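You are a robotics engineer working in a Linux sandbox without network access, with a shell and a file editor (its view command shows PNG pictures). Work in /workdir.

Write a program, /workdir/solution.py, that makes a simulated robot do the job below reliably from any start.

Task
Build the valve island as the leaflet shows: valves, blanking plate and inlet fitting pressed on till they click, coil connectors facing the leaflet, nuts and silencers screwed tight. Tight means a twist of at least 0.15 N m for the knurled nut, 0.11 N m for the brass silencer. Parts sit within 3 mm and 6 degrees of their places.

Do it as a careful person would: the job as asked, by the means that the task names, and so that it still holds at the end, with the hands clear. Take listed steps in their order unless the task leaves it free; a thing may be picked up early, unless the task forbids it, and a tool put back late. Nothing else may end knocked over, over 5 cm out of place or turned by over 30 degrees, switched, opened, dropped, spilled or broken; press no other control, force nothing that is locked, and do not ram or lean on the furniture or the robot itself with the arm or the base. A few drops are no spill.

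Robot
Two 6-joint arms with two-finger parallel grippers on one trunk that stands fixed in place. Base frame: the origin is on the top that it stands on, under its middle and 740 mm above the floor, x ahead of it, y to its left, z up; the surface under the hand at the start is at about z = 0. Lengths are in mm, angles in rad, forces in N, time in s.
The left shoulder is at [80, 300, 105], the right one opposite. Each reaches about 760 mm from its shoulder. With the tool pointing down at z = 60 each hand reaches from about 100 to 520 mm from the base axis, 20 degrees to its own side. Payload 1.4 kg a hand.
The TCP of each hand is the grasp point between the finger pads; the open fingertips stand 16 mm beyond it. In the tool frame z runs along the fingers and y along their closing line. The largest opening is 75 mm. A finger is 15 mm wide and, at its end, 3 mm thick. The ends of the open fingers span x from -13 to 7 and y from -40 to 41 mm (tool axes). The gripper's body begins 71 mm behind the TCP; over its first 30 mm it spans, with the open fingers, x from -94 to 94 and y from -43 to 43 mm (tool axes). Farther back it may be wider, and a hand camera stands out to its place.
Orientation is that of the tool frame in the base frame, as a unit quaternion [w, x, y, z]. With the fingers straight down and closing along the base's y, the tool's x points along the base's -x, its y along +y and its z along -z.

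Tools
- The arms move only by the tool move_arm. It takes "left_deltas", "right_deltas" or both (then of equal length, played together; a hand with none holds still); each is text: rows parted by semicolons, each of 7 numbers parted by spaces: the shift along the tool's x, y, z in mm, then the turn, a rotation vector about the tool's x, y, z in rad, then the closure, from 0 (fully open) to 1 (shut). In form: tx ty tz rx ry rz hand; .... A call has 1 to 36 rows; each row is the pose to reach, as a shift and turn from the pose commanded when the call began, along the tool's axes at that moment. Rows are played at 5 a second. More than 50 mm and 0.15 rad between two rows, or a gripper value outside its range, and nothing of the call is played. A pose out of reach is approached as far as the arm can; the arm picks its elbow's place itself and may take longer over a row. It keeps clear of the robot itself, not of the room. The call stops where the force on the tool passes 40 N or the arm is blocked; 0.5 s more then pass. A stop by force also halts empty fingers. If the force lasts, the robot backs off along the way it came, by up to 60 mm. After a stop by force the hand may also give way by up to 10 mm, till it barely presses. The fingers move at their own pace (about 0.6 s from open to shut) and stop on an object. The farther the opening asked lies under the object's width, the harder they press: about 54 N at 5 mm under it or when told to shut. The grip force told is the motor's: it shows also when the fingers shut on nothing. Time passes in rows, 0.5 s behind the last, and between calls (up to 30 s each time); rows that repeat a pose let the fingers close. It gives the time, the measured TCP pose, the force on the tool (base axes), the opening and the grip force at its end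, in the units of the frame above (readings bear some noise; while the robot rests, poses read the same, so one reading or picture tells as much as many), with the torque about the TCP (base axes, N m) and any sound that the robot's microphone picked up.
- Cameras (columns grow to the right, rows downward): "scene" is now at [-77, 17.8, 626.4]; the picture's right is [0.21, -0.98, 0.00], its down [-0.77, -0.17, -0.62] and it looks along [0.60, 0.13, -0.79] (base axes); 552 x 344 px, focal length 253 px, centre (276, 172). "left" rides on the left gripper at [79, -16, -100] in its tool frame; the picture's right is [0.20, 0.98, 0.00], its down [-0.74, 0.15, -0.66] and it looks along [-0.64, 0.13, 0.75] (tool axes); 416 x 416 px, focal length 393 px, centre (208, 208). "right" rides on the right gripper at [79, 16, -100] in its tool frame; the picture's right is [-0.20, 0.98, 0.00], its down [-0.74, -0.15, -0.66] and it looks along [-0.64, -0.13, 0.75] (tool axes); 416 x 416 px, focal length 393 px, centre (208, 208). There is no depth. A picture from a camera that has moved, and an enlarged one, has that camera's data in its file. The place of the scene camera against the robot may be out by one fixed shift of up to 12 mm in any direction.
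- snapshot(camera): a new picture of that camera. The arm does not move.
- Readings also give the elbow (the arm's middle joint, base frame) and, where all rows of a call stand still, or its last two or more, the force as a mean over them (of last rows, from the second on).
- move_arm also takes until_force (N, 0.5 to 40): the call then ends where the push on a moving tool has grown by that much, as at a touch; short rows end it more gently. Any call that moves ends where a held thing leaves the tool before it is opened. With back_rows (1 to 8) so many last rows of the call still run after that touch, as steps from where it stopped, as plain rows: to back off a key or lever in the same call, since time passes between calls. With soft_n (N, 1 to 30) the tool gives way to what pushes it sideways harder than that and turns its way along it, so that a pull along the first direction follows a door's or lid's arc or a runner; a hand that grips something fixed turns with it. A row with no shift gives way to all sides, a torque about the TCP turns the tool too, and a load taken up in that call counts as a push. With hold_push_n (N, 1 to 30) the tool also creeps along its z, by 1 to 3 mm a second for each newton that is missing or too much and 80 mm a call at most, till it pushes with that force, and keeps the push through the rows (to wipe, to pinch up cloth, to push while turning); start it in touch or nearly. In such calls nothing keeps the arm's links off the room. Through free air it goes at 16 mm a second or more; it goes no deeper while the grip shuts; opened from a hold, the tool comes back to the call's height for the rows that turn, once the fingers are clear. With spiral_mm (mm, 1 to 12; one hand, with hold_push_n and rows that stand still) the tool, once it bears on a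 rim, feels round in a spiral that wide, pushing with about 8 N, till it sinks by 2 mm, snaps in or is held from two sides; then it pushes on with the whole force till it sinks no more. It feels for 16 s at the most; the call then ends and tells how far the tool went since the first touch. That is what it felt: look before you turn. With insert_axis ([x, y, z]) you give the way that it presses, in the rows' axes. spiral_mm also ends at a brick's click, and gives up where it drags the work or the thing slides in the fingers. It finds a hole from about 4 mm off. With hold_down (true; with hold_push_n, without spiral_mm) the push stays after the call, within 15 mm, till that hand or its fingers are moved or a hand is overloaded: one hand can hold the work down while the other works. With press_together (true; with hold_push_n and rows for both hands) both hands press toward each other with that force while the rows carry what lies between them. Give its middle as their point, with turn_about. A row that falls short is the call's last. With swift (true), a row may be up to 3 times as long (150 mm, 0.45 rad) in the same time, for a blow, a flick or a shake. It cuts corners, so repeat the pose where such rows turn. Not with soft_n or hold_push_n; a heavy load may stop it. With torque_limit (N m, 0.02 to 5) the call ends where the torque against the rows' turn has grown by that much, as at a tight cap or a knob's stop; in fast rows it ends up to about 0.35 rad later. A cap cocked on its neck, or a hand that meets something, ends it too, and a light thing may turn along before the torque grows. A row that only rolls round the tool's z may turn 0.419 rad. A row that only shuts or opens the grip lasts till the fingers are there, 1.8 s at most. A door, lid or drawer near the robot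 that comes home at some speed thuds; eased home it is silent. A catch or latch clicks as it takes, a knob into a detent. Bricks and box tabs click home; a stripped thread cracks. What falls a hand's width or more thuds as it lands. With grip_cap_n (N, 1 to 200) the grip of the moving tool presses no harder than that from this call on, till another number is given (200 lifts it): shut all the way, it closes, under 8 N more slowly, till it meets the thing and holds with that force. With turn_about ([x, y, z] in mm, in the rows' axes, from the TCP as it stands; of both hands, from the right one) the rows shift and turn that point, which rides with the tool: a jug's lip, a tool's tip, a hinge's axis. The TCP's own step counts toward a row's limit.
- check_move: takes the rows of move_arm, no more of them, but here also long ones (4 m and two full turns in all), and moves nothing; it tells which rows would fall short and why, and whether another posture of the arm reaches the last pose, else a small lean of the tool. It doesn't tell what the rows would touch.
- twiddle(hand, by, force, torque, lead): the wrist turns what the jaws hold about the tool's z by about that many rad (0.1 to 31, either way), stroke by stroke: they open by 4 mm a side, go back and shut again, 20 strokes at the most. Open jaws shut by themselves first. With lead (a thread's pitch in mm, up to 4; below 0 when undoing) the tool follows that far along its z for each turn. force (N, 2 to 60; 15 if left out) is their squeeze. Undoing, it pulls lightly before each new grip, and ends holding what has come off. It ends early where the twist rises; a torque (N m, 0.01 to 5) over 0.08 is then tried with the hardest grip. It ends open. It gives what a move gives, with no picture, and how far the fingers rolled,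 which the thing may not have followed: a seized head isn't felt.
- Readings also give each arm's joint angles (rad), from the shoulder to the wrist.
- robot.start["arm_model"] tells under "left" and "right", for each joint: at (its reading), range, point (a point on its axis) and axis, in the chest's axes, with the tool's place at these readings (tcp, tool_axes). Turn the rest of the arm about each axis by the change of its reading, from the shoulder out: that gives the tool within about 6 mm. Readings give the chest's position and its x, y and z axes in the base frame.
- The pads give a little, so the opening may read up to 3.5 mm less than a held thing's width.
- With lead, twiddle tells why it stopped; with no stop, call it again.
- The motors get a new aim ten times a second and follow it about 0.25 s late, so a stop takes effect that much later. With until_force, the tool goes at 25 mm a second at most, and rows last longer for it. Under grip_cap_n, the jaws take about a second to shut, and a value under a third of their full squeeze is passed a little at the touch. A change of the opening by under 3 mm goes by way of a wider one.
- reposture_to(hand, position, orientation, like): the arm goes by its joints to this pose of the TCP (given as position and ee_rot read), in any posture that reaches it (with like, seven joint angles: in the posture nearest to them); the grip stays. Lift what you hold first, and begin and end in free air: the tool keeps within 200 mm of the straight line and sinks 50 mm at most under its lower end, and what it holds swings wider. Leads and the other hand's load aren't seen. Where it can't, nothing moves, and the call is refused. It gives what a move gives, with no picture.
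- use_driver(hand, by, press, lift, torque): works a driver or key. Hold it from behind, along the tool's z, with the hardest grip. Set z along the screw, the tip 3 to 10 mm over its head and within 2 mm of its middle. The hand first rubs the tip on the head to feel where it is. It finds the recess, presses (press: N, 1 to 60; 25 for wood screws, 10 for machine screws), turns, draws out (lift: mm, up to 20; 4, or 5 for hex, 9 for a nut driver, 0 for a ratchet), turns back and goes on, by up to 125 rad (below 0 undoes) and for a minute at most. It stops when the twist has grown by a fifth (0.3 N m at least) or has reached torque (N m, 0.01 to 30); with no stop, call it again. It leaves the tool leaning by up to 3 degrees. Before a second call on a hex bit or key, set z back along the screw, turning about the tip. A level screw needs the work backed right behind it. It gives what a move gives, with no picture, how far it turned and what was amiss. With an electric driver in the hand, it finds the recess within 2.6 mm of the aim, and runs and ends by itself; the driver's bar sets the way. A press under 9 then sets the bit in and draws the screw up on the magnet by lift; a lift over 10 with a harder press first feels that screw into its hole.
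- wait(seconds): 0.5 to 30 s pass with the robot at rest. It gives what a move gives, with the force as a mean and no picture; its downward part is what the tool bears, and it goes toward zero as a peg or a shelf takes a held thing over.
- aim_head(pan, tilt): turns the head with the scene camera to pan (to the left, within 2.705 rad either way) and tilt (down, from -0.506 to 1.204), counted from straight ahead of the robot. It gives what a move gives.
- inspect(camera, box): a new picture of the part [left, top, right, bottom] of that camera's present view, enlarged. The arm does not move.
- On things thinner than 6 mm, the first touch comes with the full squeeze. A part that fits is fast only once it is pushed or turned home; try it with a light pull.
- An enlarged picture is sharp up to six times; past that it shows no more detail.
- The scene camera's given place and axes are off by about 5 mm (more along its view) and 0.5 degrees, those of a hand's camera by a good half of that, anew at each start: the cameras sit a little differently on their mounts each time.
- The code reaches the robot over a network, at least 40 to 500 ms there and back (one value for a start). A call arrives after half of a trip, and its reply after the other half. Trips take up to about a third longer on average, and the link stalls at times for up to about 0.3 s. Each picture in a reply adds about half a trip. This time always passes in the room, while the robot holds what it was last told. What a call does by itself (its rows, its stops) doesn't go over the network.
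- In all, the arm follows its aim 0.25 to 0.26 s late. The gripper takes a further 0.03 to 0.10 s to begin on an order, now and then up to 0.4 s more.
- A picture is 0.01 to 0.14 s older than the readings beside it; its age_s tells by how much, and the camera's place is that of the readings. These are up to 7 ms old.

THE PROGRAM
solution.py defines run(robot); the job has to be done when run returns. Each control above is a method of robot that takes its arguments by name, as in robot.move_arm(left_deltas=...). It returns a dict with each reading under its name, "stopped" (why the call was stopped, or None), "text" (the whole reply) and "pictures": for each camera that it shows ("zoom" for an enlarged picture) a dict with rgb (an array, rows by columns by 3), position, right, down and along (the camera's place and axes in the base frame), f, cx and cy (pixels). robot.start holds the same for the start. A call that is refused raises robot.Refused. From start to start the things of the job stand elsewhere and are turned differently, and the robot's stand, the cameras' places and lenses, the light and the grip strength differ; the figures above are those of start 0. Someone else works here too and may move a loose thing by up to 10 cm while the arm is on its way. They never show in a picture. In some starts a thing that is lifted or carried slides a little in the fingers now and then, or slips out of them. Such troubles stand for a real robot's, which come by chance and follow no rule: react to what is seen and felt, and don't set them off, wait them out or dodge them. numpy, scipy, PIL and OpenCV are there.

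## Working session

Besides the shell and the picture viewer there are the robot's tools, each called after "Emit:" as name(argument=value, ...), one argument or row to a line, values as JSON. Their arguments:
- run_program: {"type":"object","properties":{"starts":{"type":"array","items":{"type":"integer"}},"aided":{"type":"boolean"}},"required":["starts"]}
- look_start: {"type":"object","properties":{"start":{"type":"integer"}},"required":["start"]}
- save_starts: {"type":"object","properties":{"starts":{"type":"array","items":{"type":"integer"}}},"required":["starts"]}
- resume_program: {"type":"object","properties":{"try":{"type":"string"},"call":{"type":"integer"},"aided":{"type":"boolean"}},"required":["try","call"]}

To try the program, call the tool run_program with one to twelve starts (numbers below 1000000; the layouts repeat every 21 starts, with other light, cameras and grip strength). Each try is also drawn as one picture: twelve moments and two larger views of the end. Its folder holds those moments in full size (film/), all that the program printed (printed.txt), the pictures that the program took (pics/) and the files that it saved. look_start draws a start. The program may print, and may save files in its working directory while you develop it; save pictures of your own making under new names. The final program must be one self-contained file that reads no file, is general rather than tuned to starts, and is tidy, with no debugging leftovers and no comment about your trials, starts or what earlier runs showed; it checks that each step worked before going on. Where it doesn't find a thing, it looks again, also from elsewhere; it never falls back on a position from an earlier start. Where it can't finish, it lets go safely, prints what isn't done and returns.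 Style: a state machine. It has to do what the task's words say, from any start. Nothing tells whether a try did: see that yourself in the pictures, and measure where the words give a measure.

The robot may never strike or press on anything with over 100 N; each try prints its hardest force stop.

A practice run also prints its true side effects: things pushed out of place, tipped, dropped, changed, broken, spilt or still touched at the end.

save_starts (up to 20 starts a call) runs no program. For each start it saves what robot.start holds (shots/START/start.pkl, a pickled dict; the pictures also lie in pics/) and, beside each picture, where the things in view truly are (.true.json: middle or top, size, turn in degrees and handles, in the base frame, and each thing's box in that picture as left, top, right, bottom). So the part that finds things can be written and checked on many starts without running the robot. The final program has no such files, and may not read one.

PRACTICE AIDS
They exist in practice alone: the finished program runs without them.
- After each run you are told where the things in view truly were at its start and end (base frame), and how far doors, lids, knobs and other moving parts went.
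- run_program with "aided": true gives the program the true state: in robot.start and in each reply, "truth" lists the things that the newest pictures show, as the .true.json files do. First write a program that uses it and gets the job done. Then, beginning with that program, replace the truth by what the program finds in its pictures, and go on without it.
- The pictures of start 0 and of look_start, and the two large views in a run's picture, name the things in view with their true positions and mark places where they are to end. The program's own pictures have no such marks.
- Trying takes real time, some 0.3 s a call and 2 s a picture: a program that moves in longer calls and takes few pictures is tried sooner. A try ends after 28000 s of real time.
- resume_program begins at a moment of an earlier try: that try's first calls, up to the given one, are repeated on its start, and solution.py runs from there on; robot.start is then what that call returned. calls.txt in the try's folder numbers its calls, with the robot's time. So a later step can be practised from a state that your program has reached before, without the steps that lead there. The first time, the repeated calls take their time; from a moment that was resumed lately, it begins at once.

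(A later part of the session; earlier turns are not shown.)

Emit:
run_program(
  starts=[128,138,142,145,154,147,150,155,156,157,181,185],
  aided=true,
)

```text
start 128: the program ran to its end; ended at 2756 s after 1592 calls; force stops 1, the hardest at 40 N; side effects: none; picture: runs/044_start128/film.png
truly, at the start (base frame, mm): solenoid coil middle [497.0, -218.0, 14.0], turned 74.0 degrees; solenoid coil middle [454.0, -338.0, 14.0], turned -53.0 degrees; solenoid coil middle [580.0, -369.0, 14.0], turned 90.0 degrees; solenoid coil middle [551.0, -157.0, 14.0], turned -170.0 degrees; blue valve middle [326.0, 214.0, 33.0], turned -71.0 degrees; knurled nut middle [331.0, -62.0, 8.0], turned -52.0 degrees; red valve middle [199.0, -127.0, 33.0], turned 70.0 degrees; knurled nut middle [274.0, -280.0, 8.0], turned 128.0 degrees; green valve middle [249.0, 123.0, 33.0], turned 152.0 degrees; yellow valve middle [175.0, 8.0, 33.0], turned 123.0 degrees; knurled nut middle [556.0, -502.0, 8.0], turned 42.0 degrees; brass silencer middle [208.0, -209.0, 22.0], turned -41.0 degrees; brass silencer middle [391.0, -81.0, 22.0], turned -156.0 degrees; blue inlet fitting middle [496.0, -71.0, 20.0], turned 44.0 degrees; blanking plate middle [179.0, 193.0, 8.0], turned 130.0 degrees; leaflet middle [601.0, 73.0, 133.0], turned -42.0 degrees
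truly, at the end (base frame, mm): solenoid coil middle [283.0, -50.0, 82.0], turned -45.0 degrees; solenoid coil middle [381.0, -146.0, 82.0], turned -46.0 degrees; solenoid coil middle [413.0, -179.0, 82.0], turned -43.0 degrees; solenoid coil middle [316.0, -83.0, 82.0], turned -44.0 degrees; blue valve middle [265.0, -67.0, 73.0], turned -45.0 degrees; knurled nut middle [311.0, -87.0, 104.0], turned 13.0 degrees; red valve middle [298.0, -100.0, 73.0], turned -46.0 degrees; knurled nut middle [279.0, -54.0, 104.0], turned 116.0 degrees; green valve middle [363.0, -164.0, 73.0], turned -45.0 degrees; knurled nut middle [446.0, -177.0, 8.0], turned 106.0 degrees; yellow valve middle [395.0, -197.0, 73.0], turned -45.0 degrees; knurled nut middle [376.0, -151.0, 104.0], turned 124.0 degrees; brass silencer middle [230.0, -32.0, 53.0], turned -56.0 degrees; brass silencer middle [463.0, -265.0, 53.0], turned 149.0 degrees; blue inlet fitting middle [430.0, -232.0, 46.0], turned -107.0 degrees; blanking plate middle [330.0, -132.0, 48.0], turned -45.0 degrees

start 138: the program ran to its end; ended at 3260 s after 1911 calls; force stops 0; side effects: none; picture: runs/044_start138/film.png
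truly, at the start (base frame, mm): solenoid coil middle [189.0, 86.0, 14.0], turned -86.0 degrees; solenoid coil middle [243.0, 239.0, 14.0], turned 96.0 degrees; solenoid coil middle [351.0, 70.0, 14.0], turned -71.0 degrees; solenoid coil middle [365.0, -156.0, 14.0], turned 155.0 degrees; blue valve middle [379.0, 493.0, 33.0], turned 15.0 degrees; knurled nut middle [120.0, -30.0, 8.0], turned -1.0 degrees; red valve middle [332.0, 321.0, 33.0], turned -131.0 degrees; knurled nut middle [479.0, 166.0, 8.0], turned -68.0 degrees; green valve middle [651.0, 332.0, 33.0], turned -19.0 degrees; knurled nut middle [155.0, -70.0, 8.0], turned 25.0 degrees; yellow valve middle [780.0, 536.0, 33.0], turned 60.0 degrees; knurled nut middle [252.0, 28.0, 8.0], turned -178.0 degrees; brass silencer middle [699.0, 397.0, 22.0], turned -70.0 degrees; brass silencer middle [303.0, -30.0, 22.0], turned -172.0 degrees; blue inlet fitting middle [472.0, 387.0, 20.0], turned 91.0 degrees; blanking plate middle [538.0, 460.0, 8.0], turned 92.0 degrees
truly, at the end (base frame, mm): solenoid coil middle [516.0, 282.0, 82.0], turned -131.0 degrees; solenoid coil middle [483.0, 249.0, 82.0], turned -137.0 degrees; solenoid coil middle [418.0, 184.0, 82.0], turned -137.0 degrees; solenoid coil middle [386.0, 153.0, 82.0], turned -135.0 degrees; knurled nut middle [479.0, 254.0, 104.0], turned 168.0 degrees; red valve middle [466.0, 268.0, 73.0], turned -136.0 degrees; knurled nut middle [382.0, 157.0, 104.0], turned -120.0 degrees; green valve middle [401.0, 203.0, 73.0], turned -136.0 degrees; knurled nut middle [414.0, 189.0, 104.0], turned 13.0 degrees; yellow valve middle [369.0, 171.0, 73.0], turned -135.0 degrees; brass silencer middle [301.0, 103.0, 53.0], turned 165.0 degrees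; blue inlet fitting middle [334.0, 136.0, 46.0], turned -73.0 degrees; blanking plate middle [433.0, 235.0, 48.0], turned -135.0 degrees
The valve island is built.

start 142: the program ran to its end; ended at 3402 s after 2067 calls; force stops 0; side effects: none; picture: runs/044_start142/film.png
truly, at the start (base frame, mm): solenoid coil middle [47.0, -126.0, 14.0], turned -80.0 degrees; solenoid coil middle [43.0, 132.0, 14.0], turned 72.0 degrees; solenoid coil middle [149.0, 335.0, 14.0], turned -105.0 degrees; solenoid coil middle [125.0, 4.0, 14.0], turned 126.0 degrees; blue valve middle [547.0, 316.0, 33.0], turned 160.0 degrees; knurled nut middle [299.0, 104.0, 8.0], turned 37.0 degrees; red valve middle [224.0, 456.0, 33.0], turned 78.0 degrees; knurled nut middle [478.0, 248.0, 8.0], turned 122.0 degrees; green valve middle [461.0, 384.0, 33.0], turned -53.0 degrees; knurled nut middle [401.0, 191.0, 8.0], turned 87.0 degrees; yellow valve middle [324.0, 491.0, 33.0], turned 166.0 degrees; knurled nut middle [-17.0, 331.0, 8.0], turned -85.0 degrees; brass silencer middle [505.0, 508.0, 22.0], turned -131.0 degrees; brass silencer middle [274.0, 190.0, 22.0], turned 4.0 degrees; blue inlet fitting middle [377.0, 270.0, 20.0], turned -19.0 degrees; blanking plate middle [643.0, 531.0, 8.0], turned 125.0 degrees
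truly, at the end (base frame, mm): solenoid coil middle [277.0, 256.0, 82.0], turned -135.0 degrees; solenoid coil middle [375.0, 354.0, 82.0], turned -134.0 degrees; solenoid coil middle [149.0, 335.0, 14.0], turned -105.0 degrees; solenoid coil middle [342.0, 321.0, 82.0], turned -134.0 degrees; blue valve middle [357.0, 371.0, 73.0], turned -135.0 degrees; red valve middle [325.0, 339.0, 73.0], turned -136.0 degrees; green valve middle [260.0, 274.0, 73.0], turned -135.0 degrees; yellow valve middle [228.0, 242.0, 74.0], turned -135.0 degrees; knurled nut middle [-97.0, 367.0, 8.0], turned -80.0 degrees; brass silencer middle [159.0, 173.0, 53.0], turned -55.0 degrees; brass silencer middle [392.0, 407.0, 53.0], turned 163.0 degrees; blue inlet fitting middle [192.0, 206.0, 46.0], turned -104.0 degrees; blanking plate middle [293.0, 306.0, 51.0], turned 45.0 degrees; leaflet middle [502.0, 39.0, 133.0], turned -128.0 degrees

start 145: the program ran to its end; ended at 1994 s after 1270 calls; force stops 0; side effects: none; picture: runs/044_start145/film.png
truly, at the start (base frame, mm): solenoid coil middle [742.0, -152.0, 14.0], turned -39.0 degrees; solenoid coil middle [526.0, -356.0, 14.0], turned -157.0 degrees; solenoid coil middle [583.0, -108.0, 14.0], turned -111.0 degrees; solenoid coil middle [267.0, -407.0, 14.0], turned -73.0 degrees; blue valve middle [453.0, -66.0, 33.0], turned 71.0 degrees; knurled nut middle [355.0, 102.0, 8.0], turned -32.0 degrees; red valve middle [206.0, 45.0, 33.0], turned -106.0 degrees; knurled nut middle [768.0, -265.0, 8.0], turned -151.0 degrees; green valve middle [134.0, -153.0, 33.0], turned -95.0 degrees; knurled nut middle [575.0, -217.0, 8.0], turned 71.0 degrees; yellow valve middle [78.0, 100.0, 33.0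], turned 160.0 degrees; brass silencer middle [522.0, -139.0, 22.0], turned -13.0 degrees; brass silencer middle [426.0, 15.0, 22.0], turned 18.0 degrees; blue inlet fitting middle [280.0, -252.0, 20.0], turned -22.0 degrees; blanking plate middle [150.0, 163.0, 8.0], turned -26.0 degrees; leaflet middle [554.0, 139.0, 133.0], turned -45.0 degrees
truly, at the end (base frame, mm): solenoid coil middle [380.0, -147.0, 82.0], turned -44.0 degrees; solenoid coil middle [315.0, -83.0, 82.0], turned -45.0 degrees; solenoid coil middle [413.0, -180.0, 82.0], turned -44.0 degrees; solenoid coil middle [283.0, -50.0, 82.0], turned -48.0 degrees; blue valve middle [265.0, -67.0, 73.0], turned -46.0 degrees; knurled nut middle [409.0, -184.0, 104.0], turned -24.0 degrees; red valve middle [298.0, -100.0, 73.0], turned -46.0 degrees; knurled nut middle [376.0, -151.0, 104.0], turned -102.0 degrees; green valve middle [363.0, -165.0, 73.0], turned -46.0 degrees; knurled nut middle [311.0, -87.0, 104.0], turned -177.0 degrees; yellow valve middle [395.0, -197.0, 73.0], turned -46.0 degrees; knurled nut middle [279.0, -54.0, 104.0], turned -50.0 degrees; brass silencer middle [463.0, -265.0, 53.0], turned 47.0 degrees; brass silencer middle [230.0, -32.0, 53.0], turned 78.0 degrees; blue inlet fitting middle [430.0, -232.0, 46.0], turned 96.0 degrees; blanking plate middle [330.0, -132.0, 48.0], turned -45.0 degrees
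The valve island is built.

start 154: the simulator could not run this start; take another

start 147: the program ran to its end; ended at 3068 s after 1623 calls; force stops 0; side effects: none; picture: runs/044_start147/film.png
truly, at the start (base frame, mm): solenoid coil middle [423.0, -174.0, 14.0], turned -135.0 degrees; solenoid coil middle [172.0, -4.0, 14.0], turned 114.0 degrees; solenoid coil middle [249.0, 15.0, 14.0], turned -122.0 degrees; solenoid coil middle [272.0, 268.0, 14.0], turned -67.0 degrees; blue valve middle [457.0, 496.0, 33.0], turned 158.0 degrees; knurled nut middle [232.0, 322.0, 8.0], turned 46.0 degrees; red valve middle [610.0, 320.0, 33.0], turned -50.0 degrees; knurled nut middle [309.0, 208.0, 8.0], turned 35.0 degrees; green valve middle [540.0, 251.0, 33.0], turned -62.0 degrees; knurled nut middle [515.0, 138.0, 8.0], turned -131.0 degrees; yellow valve middle [763.0, 345.0, 33.0], turned -39.0 degrees; knurled nut middle [474.0, -92.0, 8.0], turned 6.0 degrees; brass silencer middle [598.0, 156.0, 22.0], turned -117.0 degrees; brass silencer middle [231.0, 128.0, 22.0], turned 132.0 degrees; blue inlet fitting middle [419.0, 104.0, 20.0], turned 62.0 degrees; blanking plate middle [710.0, 627.0, 8.0], turned -162.0 degrees
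truly, at the end (base frame, mm): solenoid coil middle [386.0, 152.0, 82.0], turned -135.0 degrees; solenoid coil middle [483.0, 249.0, 82.0], turned -139.0 degrees; solenoid coil middle [418.0, 186.0, 82.0], turned -135.0 degrees; solenoid coil middle [516.0, 282.0, 82.0], turned -138.0 degrees; blue valve middle [499.0, 301.0, 73.0], turned -136.0 degrees; knurled nut middle [512.0, 287.0, 104.0], turned -18.0 degrees; red valve middle [466.0, 268.0, 73.0], turned -136.0 degrees; knurled nut middle [479.0, 254.0, 104.0], turned 81.0 degrees; green valve middle [401.0, 203.0, 73.0], turned -136.0 degrees; knurled nut middle [414.0, 189.0, 104.0], turned -155.0 degrees; yellow valve middle [368.0, 170.0, 73.0], turned -136.0 degrees; knurled nut middle [382.0, 157.0, 104.0], turned 42.0 degrees; brass silencer middle [301.0, 103.0, 53.0], turned -56.0 degrees; brass silencer middle [534.0, 336.0, 53.0], turned 134.0 degrees; blue inlet fitting middle [334.0, 136.0, 46.0], turned -166.0 degrees; blanking plate middle [433.0, 235.0, 48.0], turned -135.0 degrees
The valve island is built.

start 150: the program ran to its end; ended at 2493 s after 1528 calls; force stops 0; side effects: none; picture: runs/044_start150/film.png
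truly, at the start (base frame, mm): solenoid coil middle [288.0, -203.0, 14.0], turned -138.0 degrees; solenoid coil middle [376.0, -417.0, 14.0], turned -169.0 degrees; solenoid coil middle [639.0, -331.0, 14.0], turned -78.0 degrees; blue valve middle [438.0, -123.0, 33.0], turned 55.0 degrees; knurled nut middle [759.0, -385.0, 8.0], turned 104.0 degrees; red valve middle [305.0, 4.0, 33.0], turned 126.0 degrees; knurled nut middle [617.0, -195.0, 8.0], turned 168.0 degrees; green valve middle [256.0, 99.0, 33.0], turned 81.0 degrees; knurled nut middle [366.0, -306.0, 8.0], turned -54.0 degrees; yellow valve middle [263.0, -302.0, 33.0], turned 44.0 degrees; knurled nut middle [399.0, -346.0, 8.0], turned 133.0 degrees; brass silencer middle [619.0, -234.0, 22.0], turned -147.0 degrees; brass silencer middle [582.0, -278.0, 22.0], turned -29.0 degrees; blue inlet fitting middle [498.0, -161.0, 20.0], turned -157.0 degrees; blanking plate middle [153.0, -23.0, 8.0], turned 179.0 degrees; leaflet middle [666.0, 6.0, 133.0], turned -50.0 degrees
truly, at the end (base frame, mm): solenoid coil middle [353.0, -121.0, 82.0], turned -45.0 degrees; solenoid coil middle [387.0, -153.0, 82.0], turned -45.0 degrees; solenoid coil middle [484.0, -251.0, 82.0], turned -46.0 degrees; solenoid coil middle [452.0, -218.0, 82.0], turned -46.0 degrees; blue valve middle [336.0, -138.0, 73.0], turned -46.0 degrees; knurled nut middle [448.0, -222.0, 105.0], turned 128.0 degrees; red valve middle [368.0, -170.0, 73.0], turned -46.0 degrees; knurled nut middle [480.0, -255.0, 104.0], turned -139.0 degrees; green valve middle [434.0, -235.0, 74.0], turned -46.0 degrees; knurled nut middle [350.0, -125.0, 104.0], turned 77.0 degrees; yellow valve middle [466.0, -268.0, 73.0], turned -46.0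 degrees; knurled nut middle [382.0, -157.0, 104.0], turned 113.0 degrees; brass silencer middle [534.0, -336.0, 53.0], turned -105.0 degrees; brass silencer middle [301.0, -103.0, 53.0], turned 103.0 degrees; blue inlet fitting middle [501.0, -303.0, 46.0], turned -173.0 degrees; blanking plate middle [401.0, -203.0, 48.0], turned -45.0 degrees
The valve island is built.

start 155: the program ran to its end; ended at 3003 s after 1765 calls; force stops 0; side effects: none; picture: runs/044_start155/film.png
truly, at the start (base frame, mm): solenoid coil middle [88.0, 78.0, 14.0], turned -72.0 degrees; solenoid coil middle [209.0, 64.0, 14.0], turned -139.0 degrees; solenoid coil middle [188.0, 233.0, 14.0], turned -135.0 degrees; solenoid coil middle [291.0, -4.0, 14.0], turned -78.0 degrees; blue valve middle [747.0, 341.0, 33.0], turned -89.0 degrees; knurled nut middle [319.0, 210.0, 8.0], turned 126.0 degrees; red valve middle [324.0, 333.0, 33.0], turned 9.0 degrees; knurled nut middle [380.0, -105.0, 8.0], turned -70.0 degrees; green valve middle [518.0, 497.0, 33.0], turned 61.0 degrees; knurled nut middle [231.0, -125.0, 8.0], turned 68.0 degrees; yellow valve middle [816.0, 378.0, 33.0], turned 35.0 degrees; knurled nut middle [417.0, 84.0, 8.0], turned 23.0 degrees; brass silencer middle [561.0, 393.0, 22.0], turned -52.0 degrees; brass silencer middle [496.0, 432.0, 22.0], turned 146.0 degrees; blue inlet fitting middle [619.0, 346.0, 20.0], turned -142.0 degrees; blanking plate middle [629.0, 554.0, 8.0], turned -178.0 degrees
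truly, at the end (base frame, mm): solenoid coil middle [433.0, 236.0, 68.0], turned -64.0 degrees; solenoid coil middle [516.0, 283.0, 82.0], turned -131.0 degrees; solenoid coil middle [484.0, 250.0, 82.0], turned -137.0 degrees; solenoid coil middle [386.0, 152.0, 82.0], turned -135.0 degrees; blue valve middle [499.0, 301.0, 73.0], turned -135.0 degrees; knurled nut middle [512.0, 287.0, 104.0], turned 163.0 degrees; red valve middle [466.0, 268.0, 73.0], turned -136.0 degrees; knurled nut middle [382.0, 157.0, 104.0], turned 11.0 degrees; green valve middle [401.0, 203.0, 73.0], turned -135.0 degrees; knurled nut middle [415.0, 190.0, 104.0], turned 164.0 degrees; yellow valve middle [368.0, 170.0, 73.0], turned -136.0 degrees; knurled nut middle [479.0, 254.0, 104.0], turned -1.0 degrees; brass silencer middle [301.0, 103.0, 53.0], turned -147.0 degrees; brass silencer middle [534.0, 336.0, 53.0], turned -109.0 degrees; blue inlet fitting middle [334.0, 136.0, 46.0], turned -19.0 degrees; blanking plate middle [433.0, 235.0, 48.0], turned -135.0 degrees
The valve island is built.

start 156: the program ran to its end; ended at 2171 s after 1261 calls; force stops 0; side effects: none; picture: runs/044_start156/film.png
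truly, at the start (base frame, mm): solenoid coil middle [507.0, -288.0, 14.0], turned 174.0 degrees; solenoid coil middle [291.0, -321.0, 14.0], turned 86.0 degrees; solenoid coil middle [393.0, -375.0, 14.0], turned -85.0 degrees; blue valve middle [45.0, -81.0, 33.0], turned -39.0 degrees; knurled nut middle [620.0, -408.0, 8.0], turned 24.0 degrees; red valve middle [320.0, -119.0, 33.0], turned -136.0 degrees; knurled nut middle [674.0, -212.0, 8.0], turned 144.0 degrees; green valve middle [211.0, -291.0, 33.0], turned -153.0 degrees; knurled nut middle [410.0, -170.0, 8.0], turned 129.0 degrees; yellow valve middle [-46.0, 107.0, 33.0], turned 176.0 degrees; brass silencer middle [386.0, -17.0, 22.0], turned -32.0 degrees; brass silencer middle [149.0, -94.0, 22.0], turned -2.0 degrees; blue inlet fitting middle [272.0, 30.0, 20.0], turned -138.0 degrees; blanking plate middle [290.0, 183.0, 8.0], turned 138.0 degrees; leaflet middle [563.0, 23.0, 133.0], turned -48.0 degrees
truly, at the end (base frame, mm): solenoid coil middle [315.0, -153.0, 82.0], turned -45.0 degrees; solenoid coil middle [283.0, -121.0, 82.0], turned -45.0 degrees; solenoid coil middle [380.0, -218.0, 82.0], turned -45.0 degrees; solenoid coil middle [413.0, -251.0, 82.0], turned -46.0 degrees; blue valve middle [265.0, -138.0, 73.0], turned -46.0 degrees; knurled nut middle [376.0, -222.0, 104.0], turned 60.0 degrees; red valve middle [298.0, -170.0, 73.0], turned -46.0 degrees; knurled nut middle [409.0, -255.0, 104.0], turned 150.0 degrees; green valve middle [363.0, -235.0, 73.0], turned -45.0 degrees; knurled nut middle [279.0, -125.0, 104.0], turned -151.0 degrees; yellow valve middle [395.0, -268.0, 73.0], turned -46.0 degrees; knurled nut middle [311.0, -157.0, 104.0], turned 29.0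 degrees; brass silencer middle [463.0, -336.0, 53.0], turned -123.0 degrees; brass silencer middle [230.0, -103.0, 53.0], turned 28.0 degrees; blue inlet fitting middle [430.0, -303.0, 46.0], turned -106.0 degrees; blanking plate middle [330.0, -203.0, 48.0], turned -45.0 degrees
The valve island is built.

start 157: the program ran to its end; ended at 1962 s after 1252 calls; force stops 1, the hardest at 40 N; side effects: none; picture: runs/044_start157/film.png
truly, at the start (base frame, mm): solenoid coil middle [499.0, -47.0, 14.0], turned -137.0 degrees; solenoid coil middle [319.0, -268.0, 14.0], turned -26.0 degrees; solenoid coil middle [508.0, -176.0, 14.0], turned 148.0 degrees; solenoid coil middle [608.0, -389.0, 14.0], turned 42.0 degrees; blue valve middle [206.0, -141.0, 33.0], turned 144.0 degrees; knurled nut middle [457.0, -333.0, 8.0], turned -139.0 degrees; red valve middle [306.0, 220.0, 33.0], turned -33.0 degrees; green valve middle [291.0, 7.0, 33.0], turned -153.0 degrees; yellow valve middle [116.0, 12.0, 33.0], turned -111.0 degrees; knurled nut middle [569.0, -416.0, 8.0], turned -168.0 degrees; brass silencer middle [358.0, 103.0, 22.0], turned 99.0 degrees; brass silencer middle [597.0, -161.0, 22.0], turned 87.0 degrees; blue inlet fitting middle [249.0, -218.0, 20.0], turned 5.0 degrees; blanking plate middle [86.0, 120.0, 8.0], turned -17.0 degrees; leaflet middle [566.0, 113.0, 133.0], turned -45.0 degrees
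truly, at the end (base frame, mm): solenoid coil middle [416.0, -183.0, 82.0], turned -45.0 degrees; solenoid coil middle [318.0, -86.0, 82.0], turned -46.0 degrees; solenoid coil middle [351.0, -118.0, 82.0], turned -47.0 degrees; solenoid coil middle [449.0, -215.0, 82.0], turned -45.0 degrees; blue valve middle [301.0, -103.0, 73.0], turned -46.0 degrees; knurled nut middle [314.0, -89.0, 104.0], turned -28.0 degrees; red valve middle [333.0, -135.0, 73.0], turned -46.0 degrees; knurled nut middle [347.0, -122.0, 104.0], turned -107.0 degrees; green valve middle [398.0, -200.0, 73.0], turned -46.0 degrees; knurled nut middle [444.0, -219.0, 104.0], turned -46.0 degrees; yellow valve middle [431.0, -232.0, 73.0], turned -45.0 degrees; knurled nut middle [412.0, -187.0, 104.0], turned -150.0 degrees; brass silencer middle [265.0, -67.0, 53.0], turned 144.0 degrees; brass silencer middle [499.0, -301.0, 53.0], turned 133.0 degrees; blue inlet fitting middle [465.0, -267.0, 46.0], turned 30.0 degrees; blanking plate middle [366.0, -168.0, 48.0], turned -45.0 degrees
The valve island is built.

start 181: the program ran to its end; ended at 2164 s after 1410 calls; force stops 0; side effects: none; picture: runs/044_start181/film.png
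truly, at the start (base frame, mm): solenoid coil middle [498.0, -264.0, 14.0], turned -61.0 degrees; solenoid coil middle [397.0, -351.0, 14.0], turned -119.0 degrees; solenoid coil middle [597.0, -327.0, 14.0], turned -74.0 degrees; solenoid coil middle [689.0, -364.0, 14.0], turned 125.0 degrees; blue valve middle [23.0, 116.0, 33.0], turned 179.0 degrees; knurled nut middle [261.0, 59.0, 8.0], turned -132.0 degrees; red valve middle [237.0, -343.0, 33.0], turned 112.0 degrees; green valve middle [333.0, -115.0, 33.0], turned -124.0 degrees; yellow valve middle [229.0, 135.0, 33.0], turned -105.0 degrees; knurled nut middle [222.0, -252.0, 8.0], turned 104.0 degrees; brass silencer middle [310.0, 98.0, 22.0], turned 18.0 degrees; brass silencer middle [425.0, -66.0, 22.0], turned -41.0 degrees; blue inlet fitting middle [278.0, -226.0, 20.0], turned -179.0 degrees; blanking plate middle [105.0, -13.0, 8.0], turned 116.0 degrees; leaflet middle [562.0, 44.0, 133.0], turned -42.0 degrees
truly, at the end (base frame, mm): solenoid coil middle [316.0, -153.0, 82.0], turned -44.0 degrees; solenoid coil middle [284.0, -121.0, 82.0], turned -48.0 degrees; solenoid coil middle [380.0, -218.0, 82.0], turned -47.0 degrees; solenoid coil middle [413.0, -250.0, 82.0], turned -44.0 degrees; blue valve middle [265.0, -138.0, 73.0], turned -46.0 degrees; knurled nut middle [376.0, -222.0, 104.0], turned 107.0 degrees; red valve middle [298.0, -170.0, 73.0], turned -46.0 degrees; knurled nut middle [409.0, -255.0, 104.0], turned 124.0 degrees; green valve middle [363.0, -235.0, 73.0], turned -46.0 degrees; knurled nut middle [311.0, -157.0, 104.0], turned 163.0 degrees; yellow valve middle [395.0, -268.0, 73.0], turned -46.0 degrees; knurled nut middle [279.0, -125.0, 104.0], turned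 107.0 degrees; brass silencer middle [463.0, -336.0, 53.0], turned -14.0 degrees; brass silencer middle [230.0, -103.0, 53.0], turned 4.0 degrees; blue inlet fitting middle [430.0, -303.0, 46.0], turned 80.0 degrees; blanking plate middle [330.0, -203.0, 48.0], turned -45.0 degrees
The valve island is built.

start 185: the program ran to its end; ended at 2122 s after 1275 calls; force stops 0; side effects: none; picture: runs/044_start185/film.png
truly, at the start (base frame, mm): solenoid coil middle [423.0, -448.0, 14.0], turned -149.0 degrees; solenoid coil middle [602.0, -197.0, 14.0], turned 144.0 degrees; solenoid coil middle [351.0, -288.0, 14.0], turned 83.0 degrees; solenoid coil middle [530.0, -450.0, 14.0], turned 117.0 degrees; blue valve middle [308.0, 5.0, 33.0], turned -147.0 degrees; knurled nut middle [452.0, -106.0, 8.0], turned -129.0 degrees; red valve middle [235.0, 170.0, 33.0], turned 119.0 degrees; knurled nut middle [688.0, -260.0, 8.0], turned 53.0 degrees; green valve middle [302.0, -205.0, 33.0], turned 34.0 degrees; knurled nut middle [279.0, -372.0, 8.0], turned -16.0 degrees; yellow valve middle [126.0, 77.0, 33.0], turned 34.0 degrees; knurled nut middle [450.0, -363.0, 8.0], turned 17.0 degrees; brass silencer middle [80.0, -42.0, 22.0], turned 19.0 degrees; brass silencer middle [569.0, -252.0, 22.0], turned 151.0 degrees; blue inlet fitting middle [261.0, -236.0, 20.0], turned -12.0 degrees; blanking plate middle [11.0, 108.0, 8.0], turned 64.0 degrees
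truly, at the end (base frame, mm): solenoid coil middle [280.0, -47.0, 82.0], turned -44.0 degrees; solenoid coil middle [378.0, -144.0, 82.0], turned -44.0 degrees; solenoid coil middle [248.0, -14.0, 82.0], turned -45.0 degrees; solenoid coil middle [345.0, -111.0, 82.0], turned -45.0 degrees; blue valve middle [230.0, -32.0, 73.0], turned -45.0 degrees; knurled nut middle [341.0, -116.0, 104.0], turned 169.0 degrees; red valve middle [262.0, -64.0, 73.0], turned -46.0 degrees; knurled nut middle [374.0, -148.0, 104.0], turned 120.0 degrees; green valve middle [327.0, -129.0, 73.0], turned -46.0 degrees; knurled nut middle [243.0, -18.0, 104.0], turned -7.0 degrees; yellow valve middle [360.0, -162.0, 74.0], turned -45.0 degrees; knurled nut middle [276.0, -51.0, 104.0], turned 23.0 degrees; brass silencer middle [194.0, 4.0, 53.0], turned -147.0 degrees; brass silencer middle [428.0, -230.0, 53.0], turned -148.0 degrees; blue inlet fitting middle [395.0, -197.0, 46.0], turned 122.0 degrees; blanking plate middle [295.0, -97.0, 48.0], turned -44.0 degrees
The valve island is built.
```

```bash
cd /workdir && ls && wc -l src/*.py
```

```text
__pycache__
bak
build.py
calib.py
coils.py
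dall
dev.py
devtail.py
dips.py
dry.py
dv.py
e13
ed.py
ins.py
lf
lg
lib.py
mont.py
nuts.py
pics
probe.py
py
raw
rect.py
runs
shots
slips.py
solution.py
src
start0
stuck.py
t1.py
t10.py
t11.py
t12.py
t13.py
t14.py
t15.py
t16.py
t17.py
t18.py
t2.py
t3.py
t4.py
t5.py
t6.py
t7.py
t8.py
t9.py
tex.py
tm.py
tmp
top.py
tr
trs
ts
tstray.py
x_drop.py
x_few.py
x_fric.py
x_m.py
x_stop.py
x_sysid.py
x_var.py
   120 src/a_geom.py
   149 src/b_shapes.py
   108 src/c_parts.py
   212 src/d_fit.py
   404 src/e_arm.py
   127 src/f_see.py
   330 src/g_parts.py
   236 src/h_world.py
   411 src/i_plan.py
   305 src/j_skills.py
   569 src/k_job.py
  2971 total
```

```bash
cd /workdir && ./trs 044 2>&1 | head -120
```

```text
== runs/044_start128 == 1592 t2754 RECOVER nut on the coil on the yellow valve | 
125:the nut lies the other way up; 162:the nut lies the other way up; 1162:the nut is not where it was; 1197:the right arm was stopped: stopped in row 24 (right hand): the force o; 1218:the nut is not held as it should be; 1539:the nut can't be got at; 1553:the nut can't be got at; 1566:the nut can't be got at; 1579:the nut can't be got at; 1592:the nut can't be got at; 
== runs/044_start138 == 1909 t3254 FINISH nut on the coil on the yellow valve | c
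135:the silencer has slipped out; 196:the fingers did not close on the silencer; 223:the fingers did not close on the silencer; 254:the fingers did not close on the silencer; 283:the fingers did not close on the silencer; 357:the silencer does not go in; 1795:the nut is not where it was; 
== runs/044_start142 == 2067 t3401 CHOOSE coil on the yellow valve | cpu 217 MB 2
269:the silencer has slipped out; 487:the plate has slipped out; 564:the plate does not go in; 676:the plate does not go in; 802:the plate does not go in; 926:the plate does not go in; 1064:the plate does not go in; 1171:the plate does not go in; 1293:the plate does not go in; 
== runs/044_start145 == 1268 t1986 FINISH nut on the coil on the yellow valve | c

== runs/044_start147 == 1621 t3060 FINISH nut on the coil on the yellow valve | c

== runs/044_start150 == 1526 t2487 FINISH nut on the coil on the yellow valve | c
289:the plate has slipped out; 439:the yellow has slipped out; 649:the green has slipped out; 685:the green has slipped out; 992:the coil is not where it was; 1005:the coil is not where it was; 1056:the nut has slipped out; 
== runs/044_start155 == 1763 t2996 FINISH nut on the coil on the yellow valve | c
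66:the blue is not where it was; 451:the fingers don't get round the fitting; 
== runs/044_start156 == 1259 t2163 FINISH nut on the coil on the yellow valve | c
92:the coil is not held as it should be; 796:the nut is not where it was; 
== runs/044_start157 == 1250 t1954 FINISH nut on the coil on the yellow valve | c
686:the coil on the green valve has turned in the fingers; 688:the coil on the green valve has turned in the fingers; 
== runs/044_start181 == 1408 t2156 FINISH nut on the coil on the yellow valve | c
160:the coil is not where it was; 1190:the fingers don't get round the nut; 
== runs/044_start185 == 1273 t2114 FINISH nut on the coil on the yellow valve | c
541:the coil is not where it was; 
```

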